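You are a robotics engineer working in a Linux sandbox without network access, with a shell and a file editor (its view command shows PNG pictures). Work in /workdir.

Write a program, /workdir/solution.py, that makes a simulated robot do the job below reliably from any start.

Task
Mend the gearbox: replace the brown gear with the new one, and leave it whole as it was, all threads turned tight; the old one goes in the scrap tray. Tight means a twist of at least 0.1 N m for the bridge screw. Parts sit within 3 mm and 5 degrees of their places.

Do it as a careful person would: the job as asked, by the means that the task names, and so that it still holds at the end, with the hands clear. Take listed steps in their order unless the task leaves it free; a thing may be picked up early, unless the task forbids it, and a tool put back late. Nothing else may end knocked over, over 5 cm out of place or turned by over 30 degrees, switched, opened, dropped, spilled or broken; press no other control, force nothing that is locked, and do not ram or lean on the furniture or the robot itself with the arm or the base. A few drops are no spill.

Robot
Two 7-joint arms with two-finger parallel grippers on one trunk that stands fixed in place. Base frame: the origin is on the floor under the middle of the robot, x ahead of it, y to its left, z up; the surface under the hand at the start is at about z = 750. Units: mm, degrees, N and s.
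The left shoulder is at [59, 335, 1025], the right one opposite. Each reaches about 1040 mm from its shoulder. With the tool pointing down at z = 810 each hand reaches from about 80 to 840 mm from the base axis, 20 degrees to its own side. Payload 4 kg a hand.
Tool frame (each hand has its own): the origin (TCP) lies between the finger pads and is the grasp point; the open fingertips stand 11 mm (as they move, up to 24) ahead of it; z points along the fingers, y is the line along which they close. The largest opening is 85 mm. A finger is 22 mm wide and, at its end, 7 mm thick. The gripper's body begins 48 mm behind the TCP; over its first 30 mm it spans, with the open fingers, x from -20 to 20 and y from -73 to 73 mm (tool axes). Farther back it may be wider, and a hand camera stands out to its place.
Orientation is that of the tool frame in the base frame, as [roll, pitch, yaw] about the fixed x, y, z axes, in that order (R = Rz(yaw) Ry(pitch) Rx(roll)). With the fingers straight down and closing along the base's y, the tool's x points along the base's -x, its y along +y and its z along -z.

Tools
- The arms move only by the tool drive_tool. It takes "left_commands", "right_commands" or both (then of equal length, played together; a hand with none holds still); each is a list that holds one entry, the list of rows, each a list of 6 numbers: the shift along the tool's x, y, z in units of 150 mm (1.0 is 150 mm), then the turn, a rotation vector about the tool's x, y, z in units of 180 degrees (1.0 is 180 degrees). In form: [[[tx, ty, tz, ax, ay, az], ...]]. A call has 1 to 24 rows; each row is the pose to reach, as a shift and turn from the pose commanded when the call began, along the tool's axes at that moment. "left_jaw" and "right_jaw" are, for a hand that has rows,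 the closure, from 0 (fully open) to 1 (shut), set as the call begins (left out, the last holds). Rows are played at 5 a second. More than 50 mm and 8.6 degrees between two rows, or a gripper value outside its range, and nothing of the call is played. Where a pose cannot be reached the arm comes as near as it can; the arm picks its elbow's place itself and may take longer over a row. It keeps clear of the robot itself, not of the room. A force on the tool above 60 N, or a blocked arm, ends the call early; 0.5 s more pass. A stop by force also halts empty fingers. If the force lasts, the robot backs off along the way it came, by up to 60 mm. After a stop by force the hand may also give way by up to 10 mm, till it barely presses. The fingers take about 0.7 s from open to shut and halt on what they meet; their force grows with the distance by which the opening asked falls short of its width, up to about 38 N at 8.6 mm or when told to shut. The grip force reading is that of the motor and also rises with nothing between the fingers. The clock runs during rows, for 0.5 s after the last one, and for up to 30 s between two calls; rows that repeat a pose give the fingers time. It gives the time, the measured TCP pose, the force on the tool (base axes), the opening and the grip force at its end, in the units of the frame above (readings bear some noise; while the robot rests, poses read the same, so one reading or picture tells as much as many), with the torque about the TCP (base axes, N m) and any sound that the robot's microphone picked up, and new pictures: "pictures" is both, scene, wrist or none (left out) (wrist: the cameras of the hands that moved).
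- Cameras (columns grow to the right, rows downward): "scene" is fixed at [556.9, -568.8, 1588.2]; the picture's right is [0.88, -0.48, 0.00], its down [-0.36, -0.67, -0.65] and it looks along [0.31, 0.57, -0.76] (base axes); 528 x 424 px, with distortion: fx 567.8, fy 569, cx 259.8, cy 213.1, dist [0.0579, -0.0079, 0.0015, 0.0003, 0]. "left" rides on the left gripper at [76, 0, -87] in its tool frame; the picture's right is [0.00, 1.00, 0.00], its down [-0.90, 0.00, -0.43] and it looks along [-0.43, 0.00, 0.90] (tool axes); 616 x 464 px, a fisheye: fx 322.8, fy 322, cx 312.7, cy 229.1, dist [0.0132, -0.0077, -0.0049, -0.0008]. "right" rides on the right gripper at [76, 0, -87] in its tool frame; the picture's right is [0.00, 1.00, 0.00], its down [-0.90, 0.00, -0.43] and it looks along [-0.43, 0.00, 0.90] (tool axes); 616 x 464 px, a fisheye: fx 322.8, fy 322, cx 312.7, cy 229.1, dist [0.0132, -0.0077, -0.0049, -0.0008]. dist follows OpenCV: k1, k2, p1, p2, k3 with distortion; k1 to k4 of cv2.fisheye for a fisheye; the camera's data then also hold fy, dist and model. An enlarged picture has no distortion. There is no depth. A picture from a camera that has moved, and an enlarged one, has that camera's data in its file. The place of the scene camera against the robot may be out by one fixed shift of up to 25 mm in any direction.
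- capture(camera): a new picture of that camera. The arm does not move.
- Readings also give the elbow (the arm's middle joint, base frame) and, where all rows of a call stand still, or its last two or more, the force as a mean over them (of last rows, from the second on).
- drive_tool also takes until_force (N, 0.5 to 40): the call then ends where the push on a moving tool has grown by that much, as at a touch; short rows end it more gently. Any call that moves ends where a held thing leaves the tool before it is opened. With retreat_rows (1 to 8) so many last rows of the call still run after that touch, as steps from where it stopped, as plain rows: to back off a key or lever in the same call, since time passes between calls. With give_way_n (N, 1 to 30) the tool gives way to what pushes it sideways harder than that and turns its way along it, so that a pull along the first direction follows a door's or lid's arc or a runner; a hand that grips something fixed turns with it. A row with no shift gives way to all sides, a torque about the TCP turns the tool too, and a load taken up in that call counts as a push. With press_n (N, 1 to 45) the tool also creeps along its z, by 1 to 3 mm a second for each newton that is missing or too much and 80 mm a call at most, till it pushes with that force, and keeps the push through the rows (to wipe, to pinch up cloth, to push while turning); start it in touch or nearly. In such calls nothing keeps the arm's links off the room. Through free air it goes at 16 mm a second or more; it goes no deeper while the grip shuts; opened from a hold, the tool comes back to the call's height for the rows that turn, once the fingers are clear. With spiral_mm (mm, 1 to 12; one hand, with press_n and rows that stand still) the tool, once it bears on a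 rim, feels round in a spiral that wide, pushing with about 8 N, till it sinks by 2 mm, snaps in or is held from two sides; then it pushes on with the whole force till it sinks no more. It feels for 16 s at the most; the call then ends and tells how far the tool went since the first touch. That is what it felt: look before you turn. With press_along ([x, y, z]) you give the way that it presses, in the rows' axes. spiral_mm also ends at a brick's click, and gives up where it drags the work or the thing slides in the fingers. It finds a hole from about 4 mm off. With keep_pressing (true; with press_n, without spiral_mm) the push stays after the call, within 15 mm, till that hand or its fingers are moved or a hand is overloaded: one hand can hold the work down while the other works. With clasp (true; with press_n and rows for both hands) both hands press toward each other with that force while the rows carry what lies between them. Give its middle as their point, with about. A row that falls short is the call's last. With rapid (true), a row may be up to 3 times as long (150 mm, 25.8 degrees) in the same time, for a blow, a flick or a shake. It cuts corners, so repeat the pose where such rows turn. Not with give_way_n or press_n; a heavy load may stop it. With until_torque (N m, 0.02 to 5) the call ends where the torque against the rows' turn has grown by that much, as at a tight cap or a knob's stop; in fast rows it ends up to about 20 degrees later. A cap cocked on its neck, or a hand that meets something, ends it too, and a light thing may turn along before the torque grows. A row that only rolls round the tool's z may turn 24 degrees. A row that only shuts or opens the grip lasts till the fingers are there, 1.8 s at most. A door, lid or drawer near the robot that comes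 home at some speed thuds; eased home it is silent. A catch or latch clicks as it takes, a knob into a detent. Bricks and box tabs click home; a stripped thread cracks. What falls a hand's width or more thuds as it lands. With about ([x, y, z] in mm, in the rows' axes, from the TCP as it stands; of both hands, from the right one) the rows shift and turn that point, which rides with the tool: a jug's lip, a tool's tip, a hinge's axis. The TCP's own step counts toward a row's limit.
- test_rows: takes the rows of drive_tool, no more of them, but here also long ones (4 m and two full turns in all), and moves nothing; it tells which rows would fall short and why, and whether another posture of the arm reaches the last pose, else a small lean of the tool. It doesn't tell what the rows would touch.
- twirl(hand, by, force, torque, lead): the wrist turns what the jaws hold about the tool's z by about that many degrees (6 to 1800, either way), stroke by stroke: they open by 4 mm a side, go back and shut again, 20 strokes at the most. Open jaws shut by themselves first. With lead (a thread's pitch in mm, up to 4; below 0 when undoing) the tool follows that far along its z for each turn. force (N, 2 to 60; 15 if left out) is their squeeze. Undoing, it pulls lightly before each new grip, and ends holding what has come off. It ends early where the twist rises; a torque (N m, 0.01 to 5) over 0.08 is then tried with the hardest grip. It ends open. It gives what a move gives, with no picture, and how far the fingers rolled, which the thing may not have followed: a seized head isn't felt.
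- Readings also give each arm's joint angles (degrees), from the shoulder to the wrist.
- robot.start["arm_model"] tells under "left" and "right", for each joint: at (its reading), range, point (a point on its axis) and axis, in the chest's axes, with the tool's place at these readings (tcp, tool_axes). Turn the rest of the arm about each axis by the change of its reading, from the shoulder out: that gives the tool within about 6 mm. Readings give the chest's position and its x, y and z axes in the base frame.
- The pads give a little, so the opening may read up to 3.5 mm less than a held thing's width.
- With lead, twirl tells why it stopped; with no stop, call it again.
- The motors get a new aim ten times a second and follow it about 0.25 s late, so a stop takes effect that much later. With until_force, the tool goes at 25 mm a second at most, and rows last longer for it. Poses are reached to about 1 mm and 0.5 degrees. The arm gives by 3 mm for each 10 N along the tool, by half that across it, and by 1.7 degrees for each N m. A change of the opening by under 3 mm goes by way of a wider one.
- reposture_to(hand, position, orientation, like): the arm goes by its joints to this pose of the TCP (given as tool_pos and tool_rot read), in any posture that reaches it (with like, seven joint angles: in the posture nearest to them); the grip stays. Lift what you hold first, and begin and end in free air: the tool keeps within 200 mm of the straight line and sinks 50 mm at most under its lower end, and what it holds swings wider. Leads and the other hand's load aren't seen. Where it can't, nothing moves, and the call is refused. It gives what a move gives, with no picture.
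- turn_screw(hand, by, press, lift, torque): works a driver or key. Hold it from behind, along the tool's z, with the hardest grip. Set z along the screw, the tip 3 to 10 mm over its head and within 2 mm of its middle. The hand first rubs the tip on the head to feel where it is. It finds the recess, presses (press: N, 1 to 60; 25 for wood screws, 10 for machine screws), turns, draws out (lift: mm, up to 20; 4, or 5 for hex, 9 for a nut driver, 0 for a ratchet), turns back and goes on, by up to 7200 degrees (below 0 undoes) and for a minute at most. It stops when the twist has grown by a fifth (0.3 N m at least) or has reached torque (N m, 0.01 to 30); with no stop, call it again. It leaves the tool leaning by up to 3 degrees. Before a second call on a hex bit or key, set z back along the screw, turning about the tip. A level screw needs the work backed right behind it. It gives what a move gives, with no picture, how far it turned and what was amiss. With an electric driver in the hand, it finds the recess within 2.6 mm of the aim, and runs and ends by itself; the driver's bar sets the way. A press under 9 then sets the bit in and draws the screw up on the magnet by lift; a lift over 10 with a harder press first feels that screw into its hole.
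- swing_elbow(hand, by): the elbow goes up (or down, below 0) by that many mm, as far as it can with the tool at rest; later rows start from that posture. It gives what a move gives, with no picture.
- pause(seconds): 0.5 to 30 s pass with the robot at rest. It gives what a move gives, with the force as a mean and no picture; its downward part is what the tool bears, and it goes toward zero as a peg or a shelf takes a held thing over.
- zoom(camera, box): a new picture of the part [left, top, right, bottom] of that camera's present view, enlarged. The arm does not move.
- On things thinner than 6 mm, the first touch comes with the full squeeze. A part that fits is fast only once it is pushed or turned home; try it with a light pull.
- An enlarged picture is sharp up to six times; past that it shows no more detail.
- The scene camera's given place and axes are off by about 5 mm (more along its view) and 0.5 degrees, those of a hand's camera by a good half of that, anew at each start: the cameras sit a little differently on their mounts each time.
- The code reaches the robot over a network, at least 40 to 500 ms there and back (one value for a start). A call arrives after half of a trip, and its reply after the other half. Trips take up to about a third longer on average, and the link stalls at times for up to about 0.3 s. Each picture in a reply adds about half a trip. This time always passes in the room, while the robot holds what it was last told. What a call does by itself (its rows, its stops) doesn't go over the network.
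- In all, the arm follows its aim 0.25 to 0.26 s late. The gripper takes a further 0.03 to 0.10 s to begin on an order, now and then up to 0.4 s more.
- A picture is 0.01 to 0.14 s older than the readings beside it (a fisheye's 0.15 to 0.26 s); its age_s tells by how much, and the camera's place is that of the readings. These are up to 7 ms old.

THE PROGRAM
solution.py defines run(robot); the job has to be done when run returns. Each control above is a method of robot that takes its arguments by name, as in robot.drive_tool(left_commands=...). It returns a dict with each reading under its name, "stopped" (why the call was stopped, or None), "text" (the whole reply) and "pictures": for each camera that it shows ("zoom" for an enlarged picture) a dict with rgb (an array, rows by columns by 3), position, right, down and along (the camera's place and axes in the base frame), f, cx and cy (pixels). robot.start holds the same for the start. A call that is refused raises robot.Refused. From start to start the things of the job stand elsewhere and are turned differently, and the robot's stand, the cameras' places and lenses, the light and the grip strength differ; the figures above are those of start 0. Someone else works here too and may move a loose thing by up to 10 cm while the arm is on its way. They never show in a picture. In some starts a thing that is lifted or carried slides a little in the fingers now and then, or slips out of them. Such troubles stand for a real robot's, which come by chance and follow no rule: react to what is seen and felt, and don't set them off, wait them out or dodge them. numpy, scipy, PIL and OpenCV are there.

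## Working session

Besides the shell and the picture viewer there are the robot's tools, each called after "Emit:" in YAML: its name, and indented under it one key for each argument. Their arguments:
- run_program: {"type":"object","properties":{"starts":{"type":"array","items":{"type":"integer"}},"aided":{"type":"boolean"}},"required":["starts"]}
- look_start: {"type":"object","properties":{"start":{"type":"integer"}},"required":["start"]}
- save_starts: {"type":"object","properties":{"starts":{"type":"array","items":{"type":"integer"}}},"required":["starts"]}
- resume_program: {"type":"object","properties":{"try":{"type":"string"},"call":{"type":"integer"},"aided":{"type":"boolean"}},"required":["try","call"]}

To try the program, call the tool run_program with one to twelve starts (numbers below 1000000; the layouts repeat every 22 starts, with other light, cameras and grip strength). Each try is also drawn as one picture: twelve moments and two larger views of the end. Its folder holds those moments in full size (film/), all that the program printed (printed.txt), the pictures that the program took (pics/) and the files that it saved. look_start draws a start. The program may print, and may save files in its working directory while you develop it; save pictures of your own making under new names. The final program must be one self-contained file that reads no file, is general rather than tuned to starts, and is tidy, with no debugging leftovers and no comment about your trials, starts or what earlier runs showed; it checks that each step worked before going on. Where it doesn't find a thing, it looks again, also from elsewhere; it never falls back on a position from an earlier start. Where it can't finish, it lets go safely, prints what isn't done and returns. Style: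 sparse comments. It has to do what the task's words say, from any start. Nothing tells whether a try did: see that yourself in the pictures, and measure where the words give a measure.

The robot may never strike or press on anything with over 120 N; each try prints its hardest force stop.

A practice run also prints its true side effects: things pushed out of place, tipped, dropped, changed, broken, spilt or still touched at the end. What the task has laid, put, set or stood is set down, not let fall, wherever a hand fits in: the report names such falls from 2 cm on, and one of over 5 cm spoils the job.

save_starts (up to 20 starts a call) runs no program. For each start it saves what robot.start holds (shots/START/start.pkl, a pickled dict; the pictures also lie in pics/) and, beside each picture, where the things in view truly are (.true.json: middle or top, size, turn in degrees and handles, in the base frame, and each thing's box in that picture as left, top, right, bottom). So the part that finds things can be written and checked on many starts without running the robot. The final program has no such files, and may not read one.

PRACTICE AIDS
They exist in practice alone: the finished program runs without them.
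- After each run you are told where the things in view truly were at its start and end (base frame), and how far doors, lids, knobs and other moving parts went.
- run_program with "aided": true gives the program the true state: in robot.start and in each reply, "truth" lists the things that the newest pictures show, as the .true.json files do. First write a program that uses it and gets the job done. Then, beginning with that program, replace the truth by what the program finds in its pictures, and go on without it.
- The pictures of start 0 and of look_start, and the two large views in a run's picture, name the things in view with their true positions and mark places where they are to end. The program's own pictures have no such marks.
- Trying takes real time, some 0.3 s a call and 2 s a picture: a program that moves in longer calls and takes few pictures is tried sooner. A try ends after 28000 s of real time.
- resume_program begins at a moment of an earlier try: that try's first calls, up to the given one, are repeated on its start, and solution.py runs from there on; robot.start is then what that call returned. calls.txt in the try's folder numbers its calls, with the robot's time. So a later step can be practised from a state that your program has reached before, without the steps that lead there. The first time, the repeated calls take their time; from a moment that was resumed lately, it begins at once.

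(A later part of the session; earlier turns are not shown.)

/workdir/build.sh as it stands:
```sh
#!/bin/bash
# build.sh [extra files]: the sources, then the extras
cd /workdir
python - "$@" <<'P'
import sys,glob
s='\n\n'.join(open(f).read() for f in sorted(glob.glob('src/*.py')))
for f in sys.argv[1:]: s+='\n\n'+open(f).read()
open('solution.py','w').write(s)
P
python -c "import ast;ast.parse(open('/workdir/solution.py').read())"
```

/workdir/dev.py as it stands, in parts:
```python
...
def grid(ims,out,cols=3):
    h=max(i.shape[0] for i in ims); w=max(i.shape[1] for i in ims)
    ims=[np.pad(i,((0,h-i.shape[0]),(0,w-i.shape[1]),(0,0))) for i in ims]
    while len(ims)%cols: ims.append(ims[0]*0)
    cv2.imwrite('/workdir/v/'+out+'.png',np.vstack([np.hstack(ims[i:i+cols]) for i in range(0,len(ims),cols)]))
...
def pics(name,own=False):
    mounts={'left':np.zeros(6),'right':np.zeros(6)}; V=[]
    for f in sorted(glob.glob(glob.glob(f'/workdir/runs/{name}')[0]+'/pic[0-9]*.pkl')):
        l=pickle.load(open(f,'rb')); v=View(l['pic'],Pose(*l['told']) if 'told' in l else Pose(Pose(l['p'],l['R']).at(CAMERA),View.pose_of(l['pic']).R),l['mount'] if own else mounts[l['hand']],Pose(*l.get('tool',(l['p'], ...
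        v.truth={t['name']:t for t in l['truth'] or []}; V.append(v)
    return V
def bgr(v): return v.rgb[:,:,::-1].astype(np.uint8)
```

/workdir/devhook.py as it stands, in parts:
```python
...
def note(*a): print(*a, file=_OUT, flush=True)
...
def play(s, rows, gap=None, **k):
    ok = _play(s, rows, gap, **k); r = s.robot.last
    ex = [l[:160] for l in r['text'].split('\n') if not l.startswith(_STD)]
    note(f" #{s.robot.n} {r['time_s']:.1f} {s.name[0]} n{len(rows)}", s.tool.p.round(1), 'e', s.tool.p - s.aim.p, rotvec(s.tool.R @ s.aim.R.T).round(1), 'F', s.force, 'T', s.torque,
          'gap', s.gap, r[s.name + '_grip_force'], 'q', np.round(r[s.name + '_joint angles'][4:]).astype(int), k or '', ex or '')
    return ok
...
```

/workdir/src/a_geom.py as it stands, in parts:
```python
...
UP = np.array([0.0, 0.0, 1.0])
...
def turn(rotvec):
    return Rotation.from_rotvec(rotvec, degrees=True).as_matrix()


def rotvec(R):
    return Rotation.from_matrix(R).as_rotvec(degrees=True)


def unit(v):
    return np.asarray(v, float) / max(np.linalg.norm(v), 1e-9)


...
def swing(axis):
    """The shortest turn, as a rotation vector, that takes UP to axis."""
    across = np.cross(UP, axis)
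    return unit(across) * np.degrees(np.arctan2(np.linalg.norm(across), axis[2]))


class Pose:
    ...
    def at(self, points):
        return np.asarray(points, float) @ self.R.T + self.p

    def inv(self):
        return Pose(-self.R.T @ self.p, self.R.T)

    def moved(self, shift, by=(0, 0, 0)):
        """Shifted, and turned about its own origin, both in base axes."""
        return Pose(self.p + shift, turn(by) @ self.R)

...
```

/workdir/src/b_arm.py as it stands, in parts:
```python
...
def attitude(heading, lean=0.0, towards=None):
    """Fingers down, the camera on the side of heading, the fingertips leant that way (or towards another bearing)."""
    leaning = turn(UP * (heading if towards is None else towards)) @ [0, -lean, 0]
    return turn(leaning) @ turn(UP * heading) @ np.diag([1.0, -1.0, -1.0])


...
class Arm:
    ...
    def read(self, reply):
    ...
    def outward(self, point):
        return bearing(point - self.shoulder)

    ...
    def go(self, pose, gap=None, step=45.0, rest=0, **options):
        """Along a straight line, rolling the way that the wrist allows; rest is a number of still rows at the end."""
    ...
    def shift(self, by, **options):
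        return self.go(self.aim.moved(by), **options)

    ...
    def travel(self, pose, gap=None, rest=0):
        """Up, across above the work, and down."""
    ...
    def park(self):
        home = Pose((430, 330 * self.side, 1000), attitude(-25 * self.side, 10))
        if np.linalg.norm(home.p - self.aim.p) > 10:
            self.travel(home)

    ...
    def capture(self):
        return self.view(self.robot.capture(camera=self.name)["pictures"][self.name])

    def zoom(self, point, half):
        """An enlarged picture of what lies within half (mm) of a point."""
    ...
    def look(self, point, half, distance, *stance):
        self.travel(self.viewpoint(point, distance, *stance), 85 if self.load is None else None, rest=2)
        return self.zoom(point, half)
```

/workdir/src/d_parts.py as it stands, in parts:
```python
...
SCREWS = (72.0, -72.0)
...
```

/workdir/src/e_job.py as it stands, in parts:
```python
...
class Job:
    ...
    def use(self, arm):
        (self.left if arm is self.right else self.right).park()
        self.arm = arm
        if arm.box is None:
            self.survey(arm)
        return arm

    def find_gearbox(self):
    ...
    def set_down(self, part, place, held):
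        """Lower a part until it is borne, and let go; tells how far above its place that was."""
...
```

```bash
cd /workdir && for s in 9 4; do echo == $s; grep -E "YAW|height|press_n" runs/018_start$s/log.txt | sed -E "s/e \[[^]]*\] \[[^]]*\]//; s/'keep_pressing': True//" | cut -c1-190; done
```

```text
== 9
height 3.5
 #35 64.8 l n6 [696.4 148.7 876.5]  F [-5.1  2.5 15.1] T [0.04 0.12 0.02] gap 0.0 12.3 q [-28  80   5] {'press_n': 15} 
 #36 66.6 l n6 [697.3 148.1 876.6]  F [-4.6  0.  15. ] T [0.05 0.1  0.05] gap 0.0 11.6 q [-25  79  16] {'press_n': 15, } 
 #37 68.4 l n6 [697.7 147.7 876.6]  F [-0.2 -0.9 13.1] T [-0.18 -0.35  0.03] gap 0.0 11.9 q [-23  79  27] {'press_n': 15, } 
 #38 70.2 l n6 [697.7 147.  876.7]  F [-2.1 -2.1 16.2] T [0.   0.09 0.02] gap 0.0 12.1 q [-21  79  37] {'press_n': 15, } 
 #39 72.0 l n6 [697.5 146.7 876.7]  F [-1.4 -1.  12.5] T [-0.14 -0.17  0.02] gap 0.0 12.0 q [-19  78  49] {'press_n': 15, } 
YAW 15 [([696.0, 150.0, 844.0], -93.0), ([696.0, 6.0, 844.0], -90.0)]
 #48 82.8 l n6 [697.9 149.5 876.5]  F [-6.9  2.  28.6] T [-0.02  0.25  0.05] gap 0.1 12.3 q [-46  85   4] {'press_n': 30} 
 #49 84.6 l n6 [698.2 148.5 876.4]  F [-7.3  0.6 29.4] T [0.02 0.26 0.08] gap 0.1 12.0 q [-44  84  15] {'press_n': 30, } 
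 #50 86.4 l n6 [698.7 147.9 876.6]  F [-5.8 -0.2 30.7] T [0.03 0.23 0.06] gap 0.1 12.0 q [-42  84  26] {'press_n': 30, } 
 #51 88.3 l n6 [699.  147.1 876.5]  F [-6.2  0.  31.1] T [0.08 0.19 0.08] gap 0.1 11.9 q [-40  84  37] {'press_n': 30, } 
 #52 90.1 l n6 [699.1 146.6 876.2]  F [-6.8 -1.1 29.1] T [0.08 0.23 0.08] gap 0.1 12.3 q [-38  83  48] {'press_n': 30, } 
YAW 30 [([697.0, 150.0, 844.0], -99.0), ([696.0, 6.0, 844.0], -90.0)]
 #61 101.3 l n6 [696.3 150.3 876.4]  F [-13.6   3.9  42.3] T [0.1  0.38 0.  ] gap 0.2 12.0 q [-45  84   4] {'press_n': 45} 
 #62 103.1 l n6 [696.8 150.  876. ]  F [-13.5   3.9  45.5] T [0.09 0.34 0.1 ] gap 0.2 11.8 q [-43  83  15] {'press_n': 45, } 
 #63 104.9 l n6 [697.9 149.4 876.5]  F [-11.6   2.5  43.7] T [0.07 0.37 0.1 ] gap 0.2 12.5 q [-41  83  26] {'press_n': 45, } 
 #64 106.7 l n6 [698.  148.9 876.4]  F [-12.1   2.5  44.5] T [0.15 0.38 0.11] gap 0.2 12.2 q [-39  82  37] {'press_n': 45, } 
 #65 108.5 l n6 [698.3 148.4 876.4]  F [-10.6   1.9  44.5] T [0.14 0.35 0.09] gap 0.2 11.6 q [-36  82  48] {'press_n': 45, } 
YAW 45 [([697.0, 150.0, 844.0], -106.0), ([696.0, 6.0, 844.0], -90.0)]
 #74 119.9 l n6 [696.4 150.3 876.3]  F [-15.1   3.1  42.4] T [0.07 0.32 0.02] gap 0.0 12.2 q [-43  84   3] {'press_n': 45} 
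 #75 121.7 l n6 [697.2 149.8 876.3]  F [-13.7   2.9  45.3] T [0.04 0.35 0.07] gap 0.0 12.1 q [-41  83  14] {'press_n': 45, } 
 #76 123.6 l n6 [697.8 149.7 876.2]  F [-11.3   0.9  44.5] T [0.07 0.35 0.03] gap 0.0 12.1 q [-39  82  25] {'press_n': 45, } 
 #77 125.4 l n6 [698.2 149.3 876.3]  F [-11.6   0.9  45.4] T [0.1  0.36 0.05] gap 0.0 12.1 q [-37  81  36] {'press_n': 45, } 
 #78 127.2 l n6 [698.6 148.9 876.3]  F [-11.4   1.1  46. ] T [0.07 0.36 0.15] gap 0.0 12.6 q [-35  81  47] {'press_n': 45, } 
YAW 45 [([697.0, 150.0, 844.0], -108.0), ([697.0, 6.0, 844.0], -90.0)]
height 3.3999999999999773
 #101 155.9 l n6 [698.1   6.4 876.3]  F [-10.5   6.7  39.8] T [ 0.27  0.55 -0.03] gap 0.1 11.6 q [-37  91   1] {'press_n': 45} 
 #102 157.9 l n6 [698.6   5.  876.3]  F [-14.    7.9  46.8] T [0.3  0.53 0.06] gap 0.1 12.0 q [-36  92  12] {'press_n': 45, } 
 #103 159.7 l n6 [698.8   4.  876.4]  F [-11.4   7.4  46. ] T [0.29 0.41 0.09] gap 0.1 12.2 q [-34  91  24] {'press_n': 45, } 
 #104 161.5 l n6 [698.9   3.2 876.4]  F [-10.2   4.8  45.7] T [0.3  0.55 0.1 ] gap 0.1 12.2 q [-33  92  35] {'press_n': 45, } 
 #105 163.3 l n6 [698.4   2.  876.4]  F [-11.1   2.7  43.9] T [0.26 0.2  0.09] gap 0.1 11.8 q [-31  90  48] {'press_n': 45, } 
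YAW 45 [([697.0, 149.0, 844.0], -108.0), ([697.0, 5.0, 844.0], -102.0)]
 #114 174.9 l n6 [695.3   6.4 876.2]  F [-13.5   7.   41. ] T [ 0.18  0.29 -0.01] gap 0.0 12.1 q [-37  90 -19] {'press_n': 45} 
 #115 176.8 l n6 [696.2   5.3 876.2]  F [-11.1   6.1  44.5] T [0.23 0.27 0.09] gap 0.0 11.9 q [-35  90  -7] {'press_n': 45, } 
 #116 178.6 l n6 [696.6   4.3 876.2]  F [-10.8   5.1  43.9] T [0.12 0.33 0.07] gap 0.0 12.3 q [-34  90   4] {'press_n': 45, } 
 #117 180.4 l n6 [696.9   3.6 876.4]  F [-11.    4.1  43.8] T [0.21 0.28 0.11] gap 0.0 11.2 q [-32  90  16] {'press_n': 45, } 
 #118 182.2 l n6 [696.8   2.7 876.4]  F [-9.7  4.8 44.7] T [0.27 0.34 0.06] gap 0.0 11.9 q [-31  89  28] {'press_n': 45, } 
YAW 45 [([698.0, 149.0, 844.0], -108.0), ([698.0, 5.0, 844.0], -104.0)]
 #127 194.4 l n6 [695.8   6.7 876.5]  F [-7.6  5.1 29.4] T [ 0.13  0.16 -0.01] gap 0.0 12.3 q [-35  91 -19] {'press_n': 30} 
 #128 196.2 l n6 [696.6   5.8 876.3]  F [-7.8  4.9 29.8] T [0.14 0.24 0.03] gap 0.0 11.7 q [-33  91  -8] {'press_n': 30, } 
 #129 198.0 l n6 [697.2   5.5 876.5]  F [-6.8  3.9 27.8] T [0.07 0.18 0.05] gap 0.0 12.4 q [-32  92   3] {'press_n': 30, } 
 #130 199.8 l n6 [697.4   5.  876.3]  F [-4.2  3.3 30.7] T [0.13 0.22 0.05] gap 0.0 11.6 q [-30  90  15] {'press_n': 30, } 
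 #131 201.6 l n6 [697.5   4.3 876.5]  F [-5.3  2.6 29.6] T [0.1  0.17 0.03] gap 0.0 12.1 q [-29  91  27] {'press_n': 30, } 
YAW 30 [([698.0, 149.0, 844.0], -108.0), ([698.0, 5.0, 844.0], -105.0)]
== 4
height 3.6000000000000227
 #34 59.9 l n6 [596.9   0.2 876.7]  F [-4.6  3.  14.5] T [0.06 0.13 0.01] gap 0.0 31.5 q [-6 72  0] {'press_n': 15} 
 #35 61.7 l n6 [597.5  -0.7 876.5]  F [-3.   1.6 16.8] T [-0.03 -0.11  0.  ] gap 0.0 30.7 q [-4 71 10] {'press_n': 15, } 
 #36 63.5 l n6 [597.8  -1.  876.4]  F [-2.3 -0.4 15.3] T [0.16 0.3  0.  ] gap 0.0 30.8 q [-2 71 21] {'press_n': 15, } 
 #37 65.2 l n6 [598.   -1.5 876.3]  F [-0.7 -1.1 15.1] T [0.09 0.25 0.03] gap 0.0 30.7 q [ 1 71 32] {'press_n': 15, } 
 #38 67.0 l n6 [598.2  -1.7 876.5]  F [-1.6 -2.  15.7] T [0.15 0.37 0.02] gap 0.0 30.7 q [ 3 72 43] {'press_n': 15, } 
YAW 15 [([596.0, 0.0, 844.0], -93.0), ([596.0, -144.0, 844.0], -90.0)]
 #47 79.2 l n6 [595.7  -0.1 876.3]  F [-9.6  6.5 29.6] T [0.1  0.18 0.03] gap 0.3 30.6 q [-30  75 -15] {'press_n': 30} 
 #48 81.0 l n6 [596.4  -0.9 876.2]  F [-6.7  4.1 28.6] T [0.12 0.2  0.02] gap 0.3 31.4 q [-28  75  -4] {'press_n': 30, } 
 #49 82.8 l n6 [597.1  -1.5 876.4]  F [-7.   3.6 29. ] T [0.07 0.2  0.02] gap 0.3 30.7 q [-25  74   6] {'press_n': 30, } 
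 #50 84.5 l n6 [597.1  -2.3 876.3]  F [-4.8  2.4 30.9] T [0.11 0.21 0.09] gap 0.3 30.3 q [-23  73  17] {'press_n': 30, } 
 #51 86.3 l n6 [597.2  -2.7 876.3]  F [-4.6  3.  30.1] T [0.12 0.2  0.03] gap 0.3 30.8 q [-20  72  28] {'press_n': 30, } 
YAW 30 [([596.0, 0.0, 844.0], -99.0), ([596.0, -144.0, 844.0], -90.0)]
 #60 97.5 l n6 [597.6   0.4 876.5]  F [-12.1   6.1  42.7] T [ 0.15  0.35 -0.02] gap 0.3 30.7 q [-47  81  -7] {'press_n': 45} 
 #61 99.4 l n6 [598.1  -0.4 876.3]  F [-12.    5.2  44.9] T [0.15 0.35 0.07] gap 0.3 31.2 q [-45  80   4] {'press_n': 45, } 
 #62 101.2 l n6 [598.6  -1.7 876.2]  F [-9.5  3.6 45.1] T [0.11 0.41 0.16] gap 0.3 31.1 q [-43  79  15] {'press_n': 45, } 
 #63 102.9 l n6 [598.8  -2.6 876.2]  F [-10.    2.9  45.7] T [0.07 0.34 0.12] gap 0.3 30.6 q [-40  78  26] {'press_n': 45, } 
 #64 104.7 l n6 [598.9  -3.4 876.4]  F [-9.8  2.5 44.8] T [0.18 0.41 0.08] gap 0.3 30.9 q [-38  77  37] {'press_n': 45, } 
YAW 45 [([597.0, 0.0, 844.0], -105.0), ([596.0, -144.0, 844.0], -90.0)]
 #73 115.5 l n6 [596.6  -0.4 876.1]  F [-12.4   6.2  43.5] T [0.12 0.3  0.01] gap 0.0 31.2 q [-52  84  -5] {'press_n': 45} 
 #74 117.3 l n6 [597.4  -1.2 876.3]  F [-10.2   4.5  45.7] T [0.12 0.34 0.07] gap 0.0 31.1 q [-50  83   6] {'press_n': 45, } 
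 #75 119.1 l n6 [597.8  -2.4 876.3]  F [-10.3   3.4  45.5] T [0.13 0.35 0.06] gap 0.0 30.5 q [-48  82  17] {'press_n': 45, } 
 #76 120.9 l n6 [598.   -2.7 876.3]  F [-9.2  2.2 43.8] T [0.13 0.33 0.08] gap 0.0 31.1 q [-46  80  28] {'press_n': 45, } 
 #77 122.7 l n6 [598.2  -3.5 876.3]  F [-9.3  2.6 45.4] T [0.18 0.35 0.08] gap 0.0 31.1 q [-44  80  39] {'press_n': 45, } 
YAW 45 [([597.0, -1.0, 844.0], -107.0), ([597.0, -145.0, 844.0], -90.0)]
height 3.699999999999932
 #101 152.2 r n6 [ 596.9 -143.8  876.3]  F [-12.3  -7.   44.6] T [-0.17  0.32  0.02] gap 0.1 31.2 q [34 69 -3] {'press_n': 45} 
 #102 154.0 r n6 [ 597.3 -143.6  876.3]  F [-11.2  -6.1  42.7] T [-0.2   0.2   0.03] gap 0.1 31.1 q [ 32  67 -14] {'press_n': 45, } 
 #103 155.8 r n6 [ 598.2 -143.6  876.3]  F [-12.1  -6.3  45.5] T [-0.12  0.49  0.08] gap 0.1 30.7 q [ 29  66 -24] {'press_n': 45, } 
 #104 157.6 r n6 [ 598.9 -143.7  876.3]  F [-9.7 -4.7 45.4] T [-0.07  0.43  0.08] gap 0.1 30.8 q [ 26  65 -34] {'press_n': 45, } 
 #105 159.4 r n6 [ 599.3 -144.3  876.3]  F [-7.8 -6.  43.8] T [-0.21  0.35  0.06] gap 0.1 31.1 q [ 24  64 -44] {'press_n': 45, } 
YAW 45 [([597.0, 0.0, 844.0], -107.0), ([597.0, -144.0, 844.0], -103.0)]
 #114 170.8 r n6 [ 596.5 -145.6  876.4]  F [-12.   -6.9  44.6] T [-0.17  0.22  0.02] gap 0.2 30.6 q [ 44  73 -48] {'press_n': 45} 
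 #115 172.6 r n6 [ 597.  -145.4  876.2]  F [-10.3  -6.9  45.3] T [-0.2   0.26  0.05] gap 0.2 31.1 q [ 41  71 -59] {'press_n': 45, } 
 #116 174.3 r n6 [ 597.5 -145.2  876.3]  F [-8.9 -4.6 45.4] T [-0.1   0.38  0.09] gap 0.2 30.8 q [ 39  69 -69] {'press_n': 45, } 
 #117 176.1 r n6 [ 598.  -144.7  876.2]  F [-10.3  -6.7  44. ] T [-0.11  0.34  0.08] gap 0.2 31.0 q [ 36  69 -79] {'press_n': 45, } 
 #118 177.9 r n6 [ 598.4 -144.5  876.2]  F [-7.9 -4.9 45.2] T [0.02 0.24 0.09] gap 0.2 30.5 q [ 33  67 -90] {'press_n': 45, } 
YAW 45 [([597.0, 0.0, 844.0], -107.0), ([597.0, -144.0, 844.0], -106.0)]
 #127 188.8 r n6 [ 596.3 -144.5  876.4]  F [-7.  -3.6 30.5] T [-0.12  0.13 -0.02] gap 0.0 30.8 q [ 59  82 -56] {'press_n': 30} 
 #128 190.6 r n6 [ 596.6 -144.   876.3]  F [-5.  -3.3 30.7] T [-0.08  0.09  0.09] gap 0.0 31.0 q [ 57  80 -67] {'press_n': 30, } 
 #129 192.3 r n6 [ 596.9 -144.1  876.4]  F [-5.  -4.7 30. ] T [-0.12  0.13  0.03] gap 0.0 31.5 q [ 55  79 -78] {'press_n': 30, } 
 #130 194.2 r n6 [ 597.4 -144.   876.2]  F [-3.  -3.6 30.3] T [-0.04  0.04  0.05] gap 0.0 31.0 q [ 52  77 -89] {'press_n': 30, } 
 #131 195.9 r n6 [ 597.8 -143.8  876.2]  F [-4.1 -2.6 30.7] T [-0.04  0.11  0.08] gap 0.0 31.2 q [  50   76 -100] {'press_n': 30, } 
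YAW 30 [([598.0, 0.0, 844.0], -107.0), ([597.0, -144.0, 844.0], -107.0)]
```

```bash
cd /workdir && cat > t9.py <<'E'
exec(open('dev.py').read())
V=pics('015_start8',True); print(len(V),[v.rgb.shape for v in V])
grid([cv2.resize(bgr(v),(460,460)) if v.rgb.shape[0]==v.rgb.shape[1] else cv2.resize(bgr(v),(460,346)) for v in V[4:10]],'a',3)
E
python t9.py
```

```text
13 [(464, 616, 3), (616, 616, 3), (616, 616, 3), (616, 616, 3), (616, 616, 3), (616, 616, 3), (616, 616, 3), (616, 616, 3), (616, 616, 3), (616, 616, 3), (616, 616, 3), (616, 616, 3), (616, 616, 3)]
```

View /workdir/v/a.png

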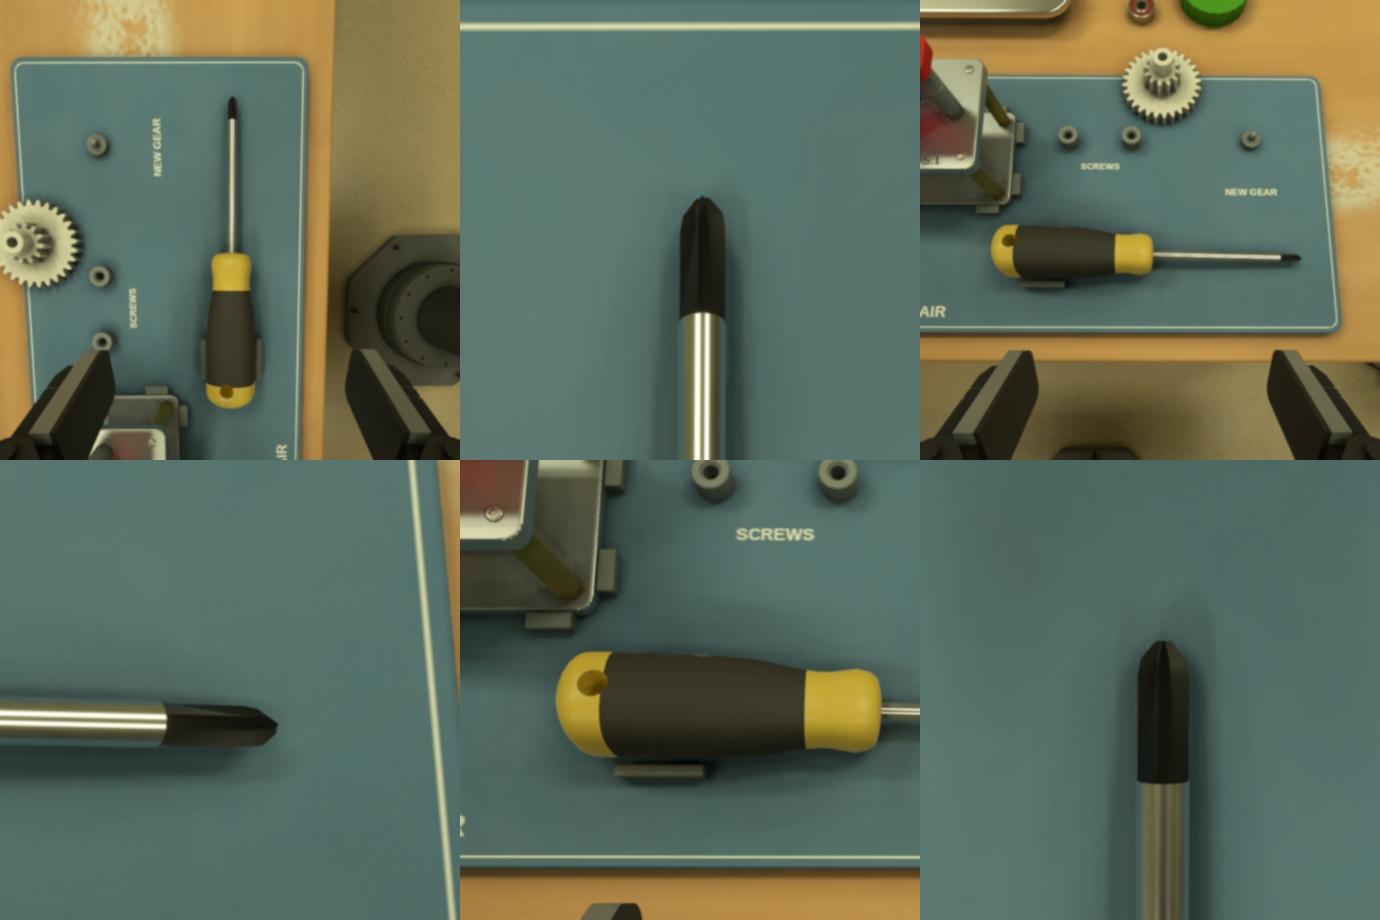

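```bash
cd /workdir && cat > x3.py <<'E'
def _exp(job):
    job.find_gearbox(); box = job.box
    heads = [box.at([0, y, 4]) for y in SCREWS]
    arm = job.use(min((job.left, job.right), key=lambda a: max(np.linalg.norm(h - a.shoulder) for h in heads)))
    other = job.left if arm is job.right else job.right
    other.travel(Pose((250, 560 * other.side, 1000), attitude(20 * other.side)))
    box = arm.box; r = arm.robot
    lying = Pose(box.at([-75, -290, -85]), box.R @ turn([-86.7, 0, 0]))
    class DRIVER: name, width = 'driver', 32.5
    arm.look(lying.at(UP * 120), 170, 280, box.yaw, 25)
    R = box.R @ attitude(90, -24)
    grip = Pose(lying.at(UP * 146) - R[:, 2] * 13.5, R)
    arm.travel(grip.moved(UP * 50), 85, rest=2); arm.zoom(lying.at(UP * 120), 110)
    arm.go(grip.moved(UP * 28), 45); arm.go(grip, step=3, until_force=5)
    arm.play(np.zeros((3, 6)), 0); arm.load = DRIVER
    held = arm.tool.inv() @ lying
    arm.shift(UP * 30, step=8, rest=2)
    note('held', held.p, held.R)
    arm.capture(); arm.zoom((arm.tool @ held).at(UP * 60), 70)
    out = arm.outward(box.p)
    stand = np.r_[arm.shoulder[:2] + 560 * unit((box.p - arm.shoulder)[:2]), 1100]
    base = turn(-swing(held.R[:, 2]) * 0)
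    def tool(tip, beta):
        R = turn(-swing(attitude(beta, 66) @ held.R[:, 2])) @ attitude(beta, 66)
        return Pose(tip - R @ held.p, R)
    arm.travel(Pose(stand, attitude(out)))
    q = np.array(r.last[arm.name + '_joint angles'])
    def repose(p, like):
        rep = r.reposture_to(hand=arm.name, position=p.p.tolist(), orientation=Rotation.from_matrix(p.R).as_euler('xyz', degrees=True).tolist(), like=list(map(float, like)))
        arm.read(rep); arm.aim = p; note('REPOSE', rep[arm.name + '_joint angles'], rep['time_s'], arm.tool.p - p.p, arm.gap)
    tip, beta = stand - UP * 150, out
    repose(tool(tip, out), np.r_[q[:4], 0, -50, 0])
    def follow(poses, **o):
        for i in range(0, len(poses), 24):
            rows = [arm.aim.inv() @ p for p in poses[i:i + 24]]
            if not arm.play([np.r_[x.p, rotvec(x.R)] for x in rows], **o): return False
        return True
    def glide(t0, b0, t1, b1, rest=2):
        n = int(max(np.linalg.norm(t1 - t0) / 30, abs(b1 - b0) / 6)) + 1
        follow([tool(t0 + (t1 - t0) * k, b0 + (b1 - b0) * k) for k in np.r_[np.linspace(0, 1, n + 1)[1:], np.ones(rest)]])
    for head in heads:
        out = arm.outward(head)
        for psi in (55, -55):
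            glide(tip, beta, head + UP * 20, out + psi); tip, beta = head + UP * 20, out + psi
            arm.zoom(head + UP * 15, 45)
            glide(tip, beta, head + UP * 5, beta); tip = head + UP * 5
            arm.zoom(head, 45)
            note('q', r.last[arm.name + '_joint angles'])
            glide(tip, beta, head + UP * 20, beta); tip = head + UP * 20
    arm.capture()
    out = arm.outward(box.p)
    glide(tip, beta, stand - UP * 150, out)
    repose(Pose(stand, attitude(out)), q)
    job.set_down(DRIVER, lying, held)
    arm.look(lying.at(UP * 120), 170, 280, box.yaw, 25)
    arm.park()
Job.steps = lambda job: [('exp', lambda: _exp(job))]
Job.recover = lambda job: 1 / 0
E
./build.sh devhook.py x3.py
```

```text
(no output)
```

Emit:
run_program:
  starts: [9,4,20]
  aided: true

```text
start 9: the program ran to its end; ended at 126 s after 66 calls; force stops 0; side effects: none; picture: runs/019_start9/film.png
truly, at the start (base frame, mm): new gear middle [791.0, -95.0, 770.0], turned 6.0 degrees; blue output gear middle [696.0, 44.0, 832.0], turned 3.0 degrees; red bearing bridge middle [696.0, 78.0, 852.0], turned -90.0 degrees; bridge screw middle [696.0, 150.0, 844.0], turned -90.0 degrees; bridge screw middle [696.0, 6.0, 844.0], turned -90.0 degrees; brown gear middle [696.0, 82.0, 827.0], turned 84.0 degrees; drive scrap top [690.0, 342.0, 762.0], turned -90.0 degrees; scrap tray middle [690.0, 342.0, 770.0], turned -90.0 degrees; yellow cross screwdriver middle [622.0, -110.0, 773.0], turned -90.0 degrees; gearbox frame middle [696.0, 78.0, 803.0], turned -90.0 degrees; repair board middle [670.0, 80.0, 759.0], turned -90.0 degrees; thumb nut middle [850.0, 460.0, 764.0], turned -63.0 degrees; clamp plate middle [850.0, 460.0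, 762.0], turned -63.0 degrees
truly, at the end (base frame, mm): new gear middle [791.0, -95.0, 770.0], turned 6.0 degrees; blue output gear middle [696.0, 44.0, 832.0], turned 3.0 degrees; red bearing bridge middle [696.0, 78.0, 852.0], turned -90.0 degrees; bridge screw middle [696.0, 150.0, 844.0], turned -90.0 degrees; bridge screw middle [696.0, 6.0, 844.0], turned -90.0 degrees; brown gear middle [696.0, 82.0, 827.0], turned 84.0 degrees; drive scrap top [690.0, 342.0, 762.0], turned -90.0 degrees; scrap tray middle [690.0, 342.0, 770.0], turned -90.0 degrees; gearbox frame middle [696.0, 78.0, 803.0], turned -90.0 degrees; repair board middle [670.0, 80.0, 759.0], turned -90.0 degrees
truly, parts that move: parts scale tare button slides from 0 (shut) to 2 (open) mm: -0 at the start, -0 to -0 on the way, -0 at the end; tight bore of the green idler wheel slides from 0 (shut) to 5 (open) mm: 0 at the start, 0 to 0 on the way, 0 at the end

start 4: the program ran to its end; ended at 40 s after 20 calls; force stops 0; side effects: none; picture: runs/019_start4/film.png
truly, at the start (base frame, mm): new gear middle [663.0, -268.0, 773.0], turned -57.0 degrees; blue output gear middle [596.0, -106.0, 832.0], turned 3.0 degrees; red bearing bridge middle [596.0, -72.0, 852.0], turned -90.0 degrees; bridge screw middle [596.0, 0.0, 844.0], turned -90.0 degrees; bridge screw middle [596.0, -144.0, 844.0], turned -90.0 degrees; brown gear middle [596.0, -68.0, 827.0], turned 84.0 degrees; drive scrap top [590.0, 192.0, 762.0], turned -90.0 degrees; yellow cross screwdriver middle [522.0, -260.0, 773.0], turned -90.0 degrees; gearbox frame middle [596.0, -72.0, 803.0], turned -90.0 degrees; repair board middle [570.0, -70.0, 759.0], turned -90.0 degrees; scrap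 tray middle [590.0, 192.0, 770.0], turned -90.0 degrees; ball bearing middle [735.0, -250.0, 753.0], turned -90.0 degrees; tight bore of the green idler wheel middle [750.0, -310.0, 758.0], slid to 0.0 (shut 0.0, open 5.0); green idler wheel middle [750.0, -310.0, 756.0], turned -90.0 degrees; parts scale tare button middle [739.0, -165.0, 769.0], slid to -0.0 (shut 0.0, open 2.0)
truly, at the end (base frame, mm): new gear middle [663.0, -268.0, 773.0], turned -57.0 degrees; blue output gear middle [596.0, -106.0, 832.0], turned 3.0 degrees; red bearing bridge middle [596.0, -72.0, 852.0], turned -90.0 degrees; bridge screw middle [596.0, -144.0, 844.0], turned -90.0 degrees; brown gear middle [596.0, -68.0, 827.0], turned 84.0 degrees; drive scrap top [590.0, 192.0, 762.0], turned -90.0 degrees; yellow cross screwdriver middle [521.0, -254.0, 773.0], turned -89.0 degrees; repair board middle [570.0, -70.0, 759.0], turned -90.0 degrees; gearbox frame middle [596.0, -72.0, 803.0], turned -90.0 degrees; ball bearing middle [735.0, -250.0, 753.0], turned -90.0 degrees; tight bore of the green idler wheel middle [750.0, -310.0, 758.0], slid to 0.0 (shut 0.0, open 5.0); green idler wheel middle [750.0, -310.0, 756.0], turned -90.0 degrees; parts scale middle [825.0, -110.0, 759.0], turned -90.0 degrees; mug middle [880.0, -310.0, 797.0], turned -120.0 degrees; scrap tray middle [590.0, 192.0, 770.0], turned -90.0 degrees; parts tray middle [775.0, 115.0, 760.0], turned -90.0 degrees
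truly, parts that move: tight bore of the green idler wheel slides from 0 (shut) to 5 (open) mm: 0 at the start, 0 to 0 on the way, 0 at the end; parts scale tare button slides from 0 (shut) to 2 (open) mm: -0 at the start, -0 to -0 on the way, -0 at the end
Could not exp: the driver slipped out of the fingers
ERR ZeroDivisionError('division by zero')

start 20: the program ran to its end; ended at 109 s after 58 calls; force stops 0; side effects: none; picture: runs/019_start20/film.png
truly, at the start (base frame, mm): new gear middle [686.0, -336.0, 773.0], turned 0.0 degrees; blue output gear middle [696.0, -156.0, 832.0], turned 3.0 degrees; red bearing bridge middle [696.0, -122.0, 852.0], turned -90.0 degrees; bridge screw middle [696.0, -50.0, 844.0], turned -90.0 degrees; bridge screw middle [696.0, -194.0, 844.0], turned -90.0 degrees; brown gear middle [696.0, -118.0, 827.0], turned 84.0 degrees; drive scrap top [690.0, 142.0, 762.0], turned -90.0 degrees; yellow cross screwdriver middle [622.0, -310.0, 773.0], turned -90.0 degrees; scrap tray middle [690.0, 142.0, 770.0], turned -90.0 degrees; gearbox frame middle [696.0, -122.0, 803.0], turned -90.0 degrees; repair board middle [670.0, -120.0, 759.0], turned -90.0 degrees
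truly, at the end (base frame, mm): new gear middle [686.0, -336.0, 773.0], turned 0.0 degrees; blue output gear middle [696.0, -156.0, 832.0], turned 3.0 degrees; red bearing bridge middle [696.0, -122.0, 852.0], turned -90.0 degrees; bridge screw middle [696.0, -50.0, 844.0], turned -90.0 degrees; bridge screw middle [696.0, -194.0, 844.0], turned -90.0 degrees; brown gear middle [696.0, -118.0, 827.0], turned 84.0 degrees; drive scrap top [690.0, 142.0, 762.0], turned -90.0 degrees; yellow cross screwdriver middle [622.0, -310.0, 773.0], turned -90.0 degrees; repair board middle [670.0, -120.0, 759.0], turned -90.0 degrees; gearbox frame middle [696.0, -122.0, 803.0], turned -90.0 degrees
truly, parts that move: parts scale tare button slides from 0 (shut) to 2 (open) mm: -0 at the start, -0 to -0 on the way, -0 at the end; tight bore of the green idler wheel slides from 0 (shut) to 5 (open) mm: 0 at the start, 0 to 0 on the way, 0 at the end
```

```bash
cd /workdir && tail -n 22 runs/019_start4/log.txt | grep -E "^ #" | cut -c1-330; echo; grep -E -A3 "^held" runs/019_start9/log.txt; grep -E "^q|REPOSE" runs/019_start{9,20}/log.txt; grep -B5 "^held" runs/019_start20/log.txt | cut -c1-200; cat > t9.py <<'E'
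exec(open('dev.py').read())
V=pics('019_start20',True); print(len(V))
grid([cv2.resize(bgr(v),(460,460)) if v.rgb.shape[0]==v.rgb.shape[1] else cv2.resize(bgr(v),(460,346)) for v in V[5:11]+[V[13],V[15],V[16]]],'a',3)
E
python t9.py
```

```text
held [-130.22   -0.94   80.38] [[ 0.    0.46  0.89]
 [ 1.   -0.   -0.  ]
 [-0.    0.89 -0.46]]
 #29 picture 9 left
runs/019_start9/log.txt:REPOSE [-17.9, 7.1, -43.0, 124.3, -23.1, -13.5, 25.3] 67.9 [-0.19  0.44 -0.21] 33.4
runs/019_start9/log.txt:q [34.0, 44.6, -12.3, 80.1, -102.2, -73.4, 60.4]
runs/019_start9/log.txt:q [-42.0, 69.8, -80.5, 79.7, 15.5, 40.6, 63.7]
runs/019_start9/log.txt:q [45.4, 49.9, -9.5, 68.2, -104.2, -72.4, 67.6]
runs/019_start9/log.txt:q [-22.8, 68.3, -71.9, 67.4, 4.9, 45.3, 71.2]
runs/019_start9/log.txt:REPOSE [28.7, 36.3, 17.8, 46.2, -10.5, 98.5, 6.0] 107.6 [ 0.63 -0.03 -0.2 ] 33.4
runs/019_start20/log.txt:REPOSE [-38.2, 10.9, -63.1, 123.9, -39.4, -15.9, 43.8] 53.0 [-0.13  0.18 -0.13] 32.8
runs/019_start20/log.txt:q [-28.4, 66.1, -69.8, 71.9, -0.1, 43.3, 74.7]
runs/019_start20/log.txt:q [35.8, 49.6, -23.5, 73.1, -94.9, -79.5, 62.9]
runs/019_start20/log.txt:q [-46.8, 66.9, -76.1, 81.8, 7.0, 39.4, 69.9]
runs/019_start20/log.txt:q [22.1, 46.2, -28.5, 82.5, -93.7, -82.8, 57.2]
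runs/019_start20/log.txt:REPOSE [7.4, 38.5, -28.0, 45.0, 17.3, 99.3, -8.9] 92.3 [-0.15  0.1  -0.3 ] 32.1
 #16 picture 5 right
 #17 34.7 r n1 [ 620.6 -261.   810.1] e [ 0.42 -0.17 -1.39] [ 0.1 -0.  -0.1] F [ 0.3 -0.8 -0.4] T [-0.01 -0.01  0.  ] gap 45.2 0.0 q [50 76 43]  
 #18 37.4 r n10 [ 619.9 -260.1  784.3] e [-0.15  0.57  0.41] [-0.  -0.  -0.1] F [ 0.6  0.1 -1. ] T [0.03 0.02 0.  ] gap 45.2 0.1 q [51 74 42] {'until_force': 5} 
 #19 38.8 r n3 [ 620.1 -260.   784.6] e [0.05 0.67 0.71] [-0. -0. -0.] F [0.2 0.3 0.3] T [ 0.   -0.04  0.03] gap 32.8 20.8 q [51 74 42]  
 #20 40.6 r n6 [ 618.6 -261.6  814.8] e [-1.19 -0.77  0.75] [ 0.1 -0.  -0. ] F [ 0.1 -0.7 -1.1] T [0.03 0.03 0.03] gap 32.8 20.2 q [50 76 43]  
held [-130.13    0.15   81.52] [[ 0.    0.46  0.89]
18
```

View /workdir/v/a.png

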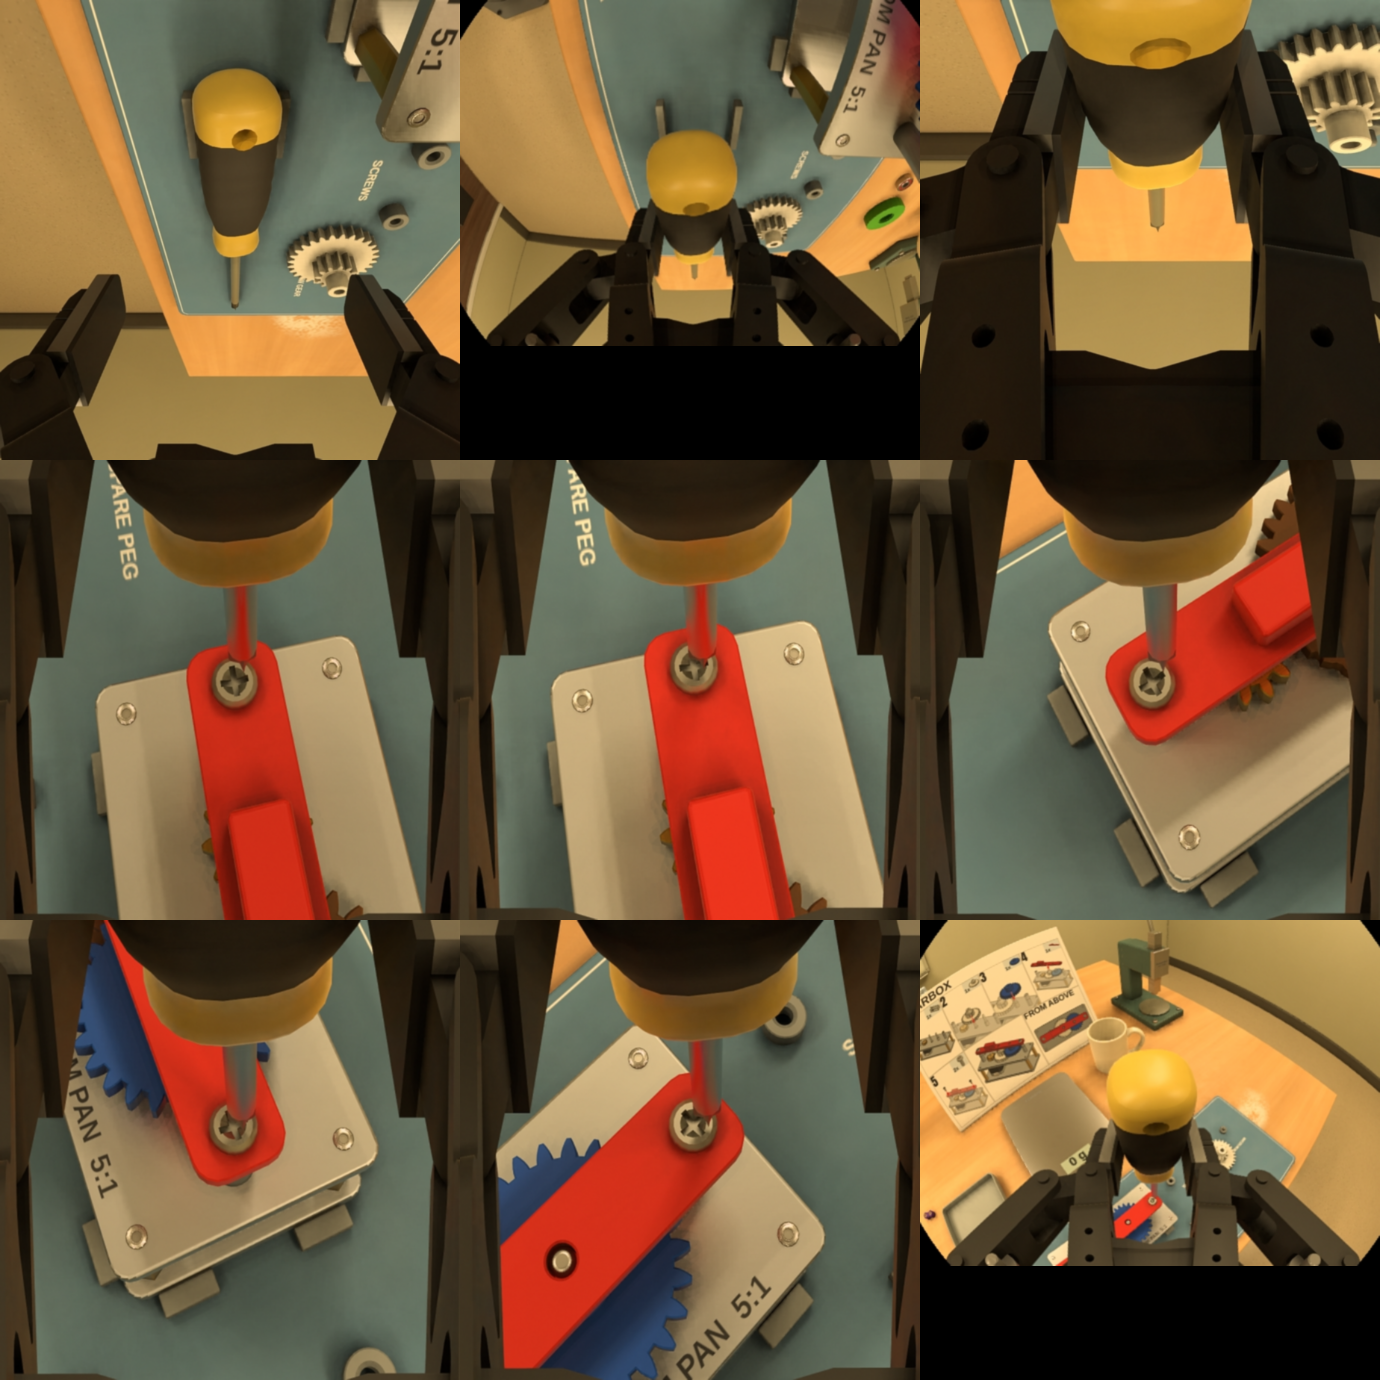

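```bash
cd /workdir && grep -E "^ #" runs/019_start4/log.txt | tail -n 6 | cut -c1-400; grep -B4 "^held" runs/019_start9/log.txt | cut -c1-200; cat > t9.py <<'E'
exec(open('dev.py').read())
V=pics('019_start20',True); W=pics('019_start9',True)
ims=[cv2.resize(bgr(v)[130:400,190:460],(460,460),interpolation=cv2.INTER_CUBIC) for v in [V[7],V[8],V[10],W[-11],W[-10],W[-6]]]
grid(ims,'a',3)
E
python t9.py
```

```text
 #14 31.5 r n13 [ 519.6 -209.7  910.4] e [-0.46  0.46  0.33] [ 0.1  0.1 -0.1] F [ 0.6  0.2 -0.4] T [0.   0.01 0.02] gap 85.2 0.0 q [43 82 36]  
 #15 32.9 r n4 [ 519.5 -210.5  833.9] e [-0.54 -0.19 -0.24] [-0.   0.  -0.1] F [-0.1  0.3 -0.3] T [ 0.02 -0.03  0.  ] gap 85.2 0.0 q [47 73 30]  
 #16 picture 5 right
 #17 34.4 r n1 [ 518.8 -210.5  812.3] e [-1.11 -0.19  0.09] [ 0.1 -0.  -0.1] F [-0.3  0.  -0.2] T [0.   0.04 0.04] gap 45.0 0.1 q [48 71 28]  
 #18 37.0 r n10 [ 520.9 -209.8  784.1] e [ 0.61  0.38 -0.08] [ 0.1 -0.  -0. ] F [-0.2  0.1 -0.3] T [-0.01  0.02  0.03] gap 45.0 0.1 q [50 68 26] {'until_force': 5} 
 #19 38.6 r n3 [ 520.4 -210.3  784. ] e [ 0.11 -0.12 -0.18] [ 0.1 -0.  -0.1] F [ 0.2 -0.6 -0.7] T [0.   0.01 0.  ] gap 33.4 40.9 q [50 68 26]  
 #25 49.5 l n1 [622.1 -61.6 812. ] e [ 0.03 -0.29 -0.2 ] [-0.1  0.1 -0. ] F [0.  0.2 0. ] T [-0.03  0.01 -0.01] gap 45.5 0.0 q [-52  60 -87]  
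 #26 52.1 l n10 [622.9 -60.8 782.9] e [ 0.69  0.37 -1.1 ] [-0.1  0.1 -0. ] F [-0.1  0.  -0.8] T [0.   0.02 0.  ] gap 45.5 0.0 q [-54  58 -85] {'until_force': 5} 
 #27 53.5 l n3 [623.  -60.8 783.7] e [ 0.79  0.37 -0.3 ] [-0.1 -0.   0. ] F [-1.4 -0.5  1.2] T [-0.02  0.04 -0.04] gap 33.4 21.9 q [-54  58 -85]  
 #28 55.3 l n6 [621.3 -60.9 813.2] e [-0.75  0.22 -0.65] [-0.1 -0.   0. ] F [ 0.  -1.  -0.9] T [0.03 0.02 0.01] gap 33.4 21.9 q [-53  61 -86]  
held [-130.22   -0.94   80.38] [[ 0.    0.46  0.89]
```

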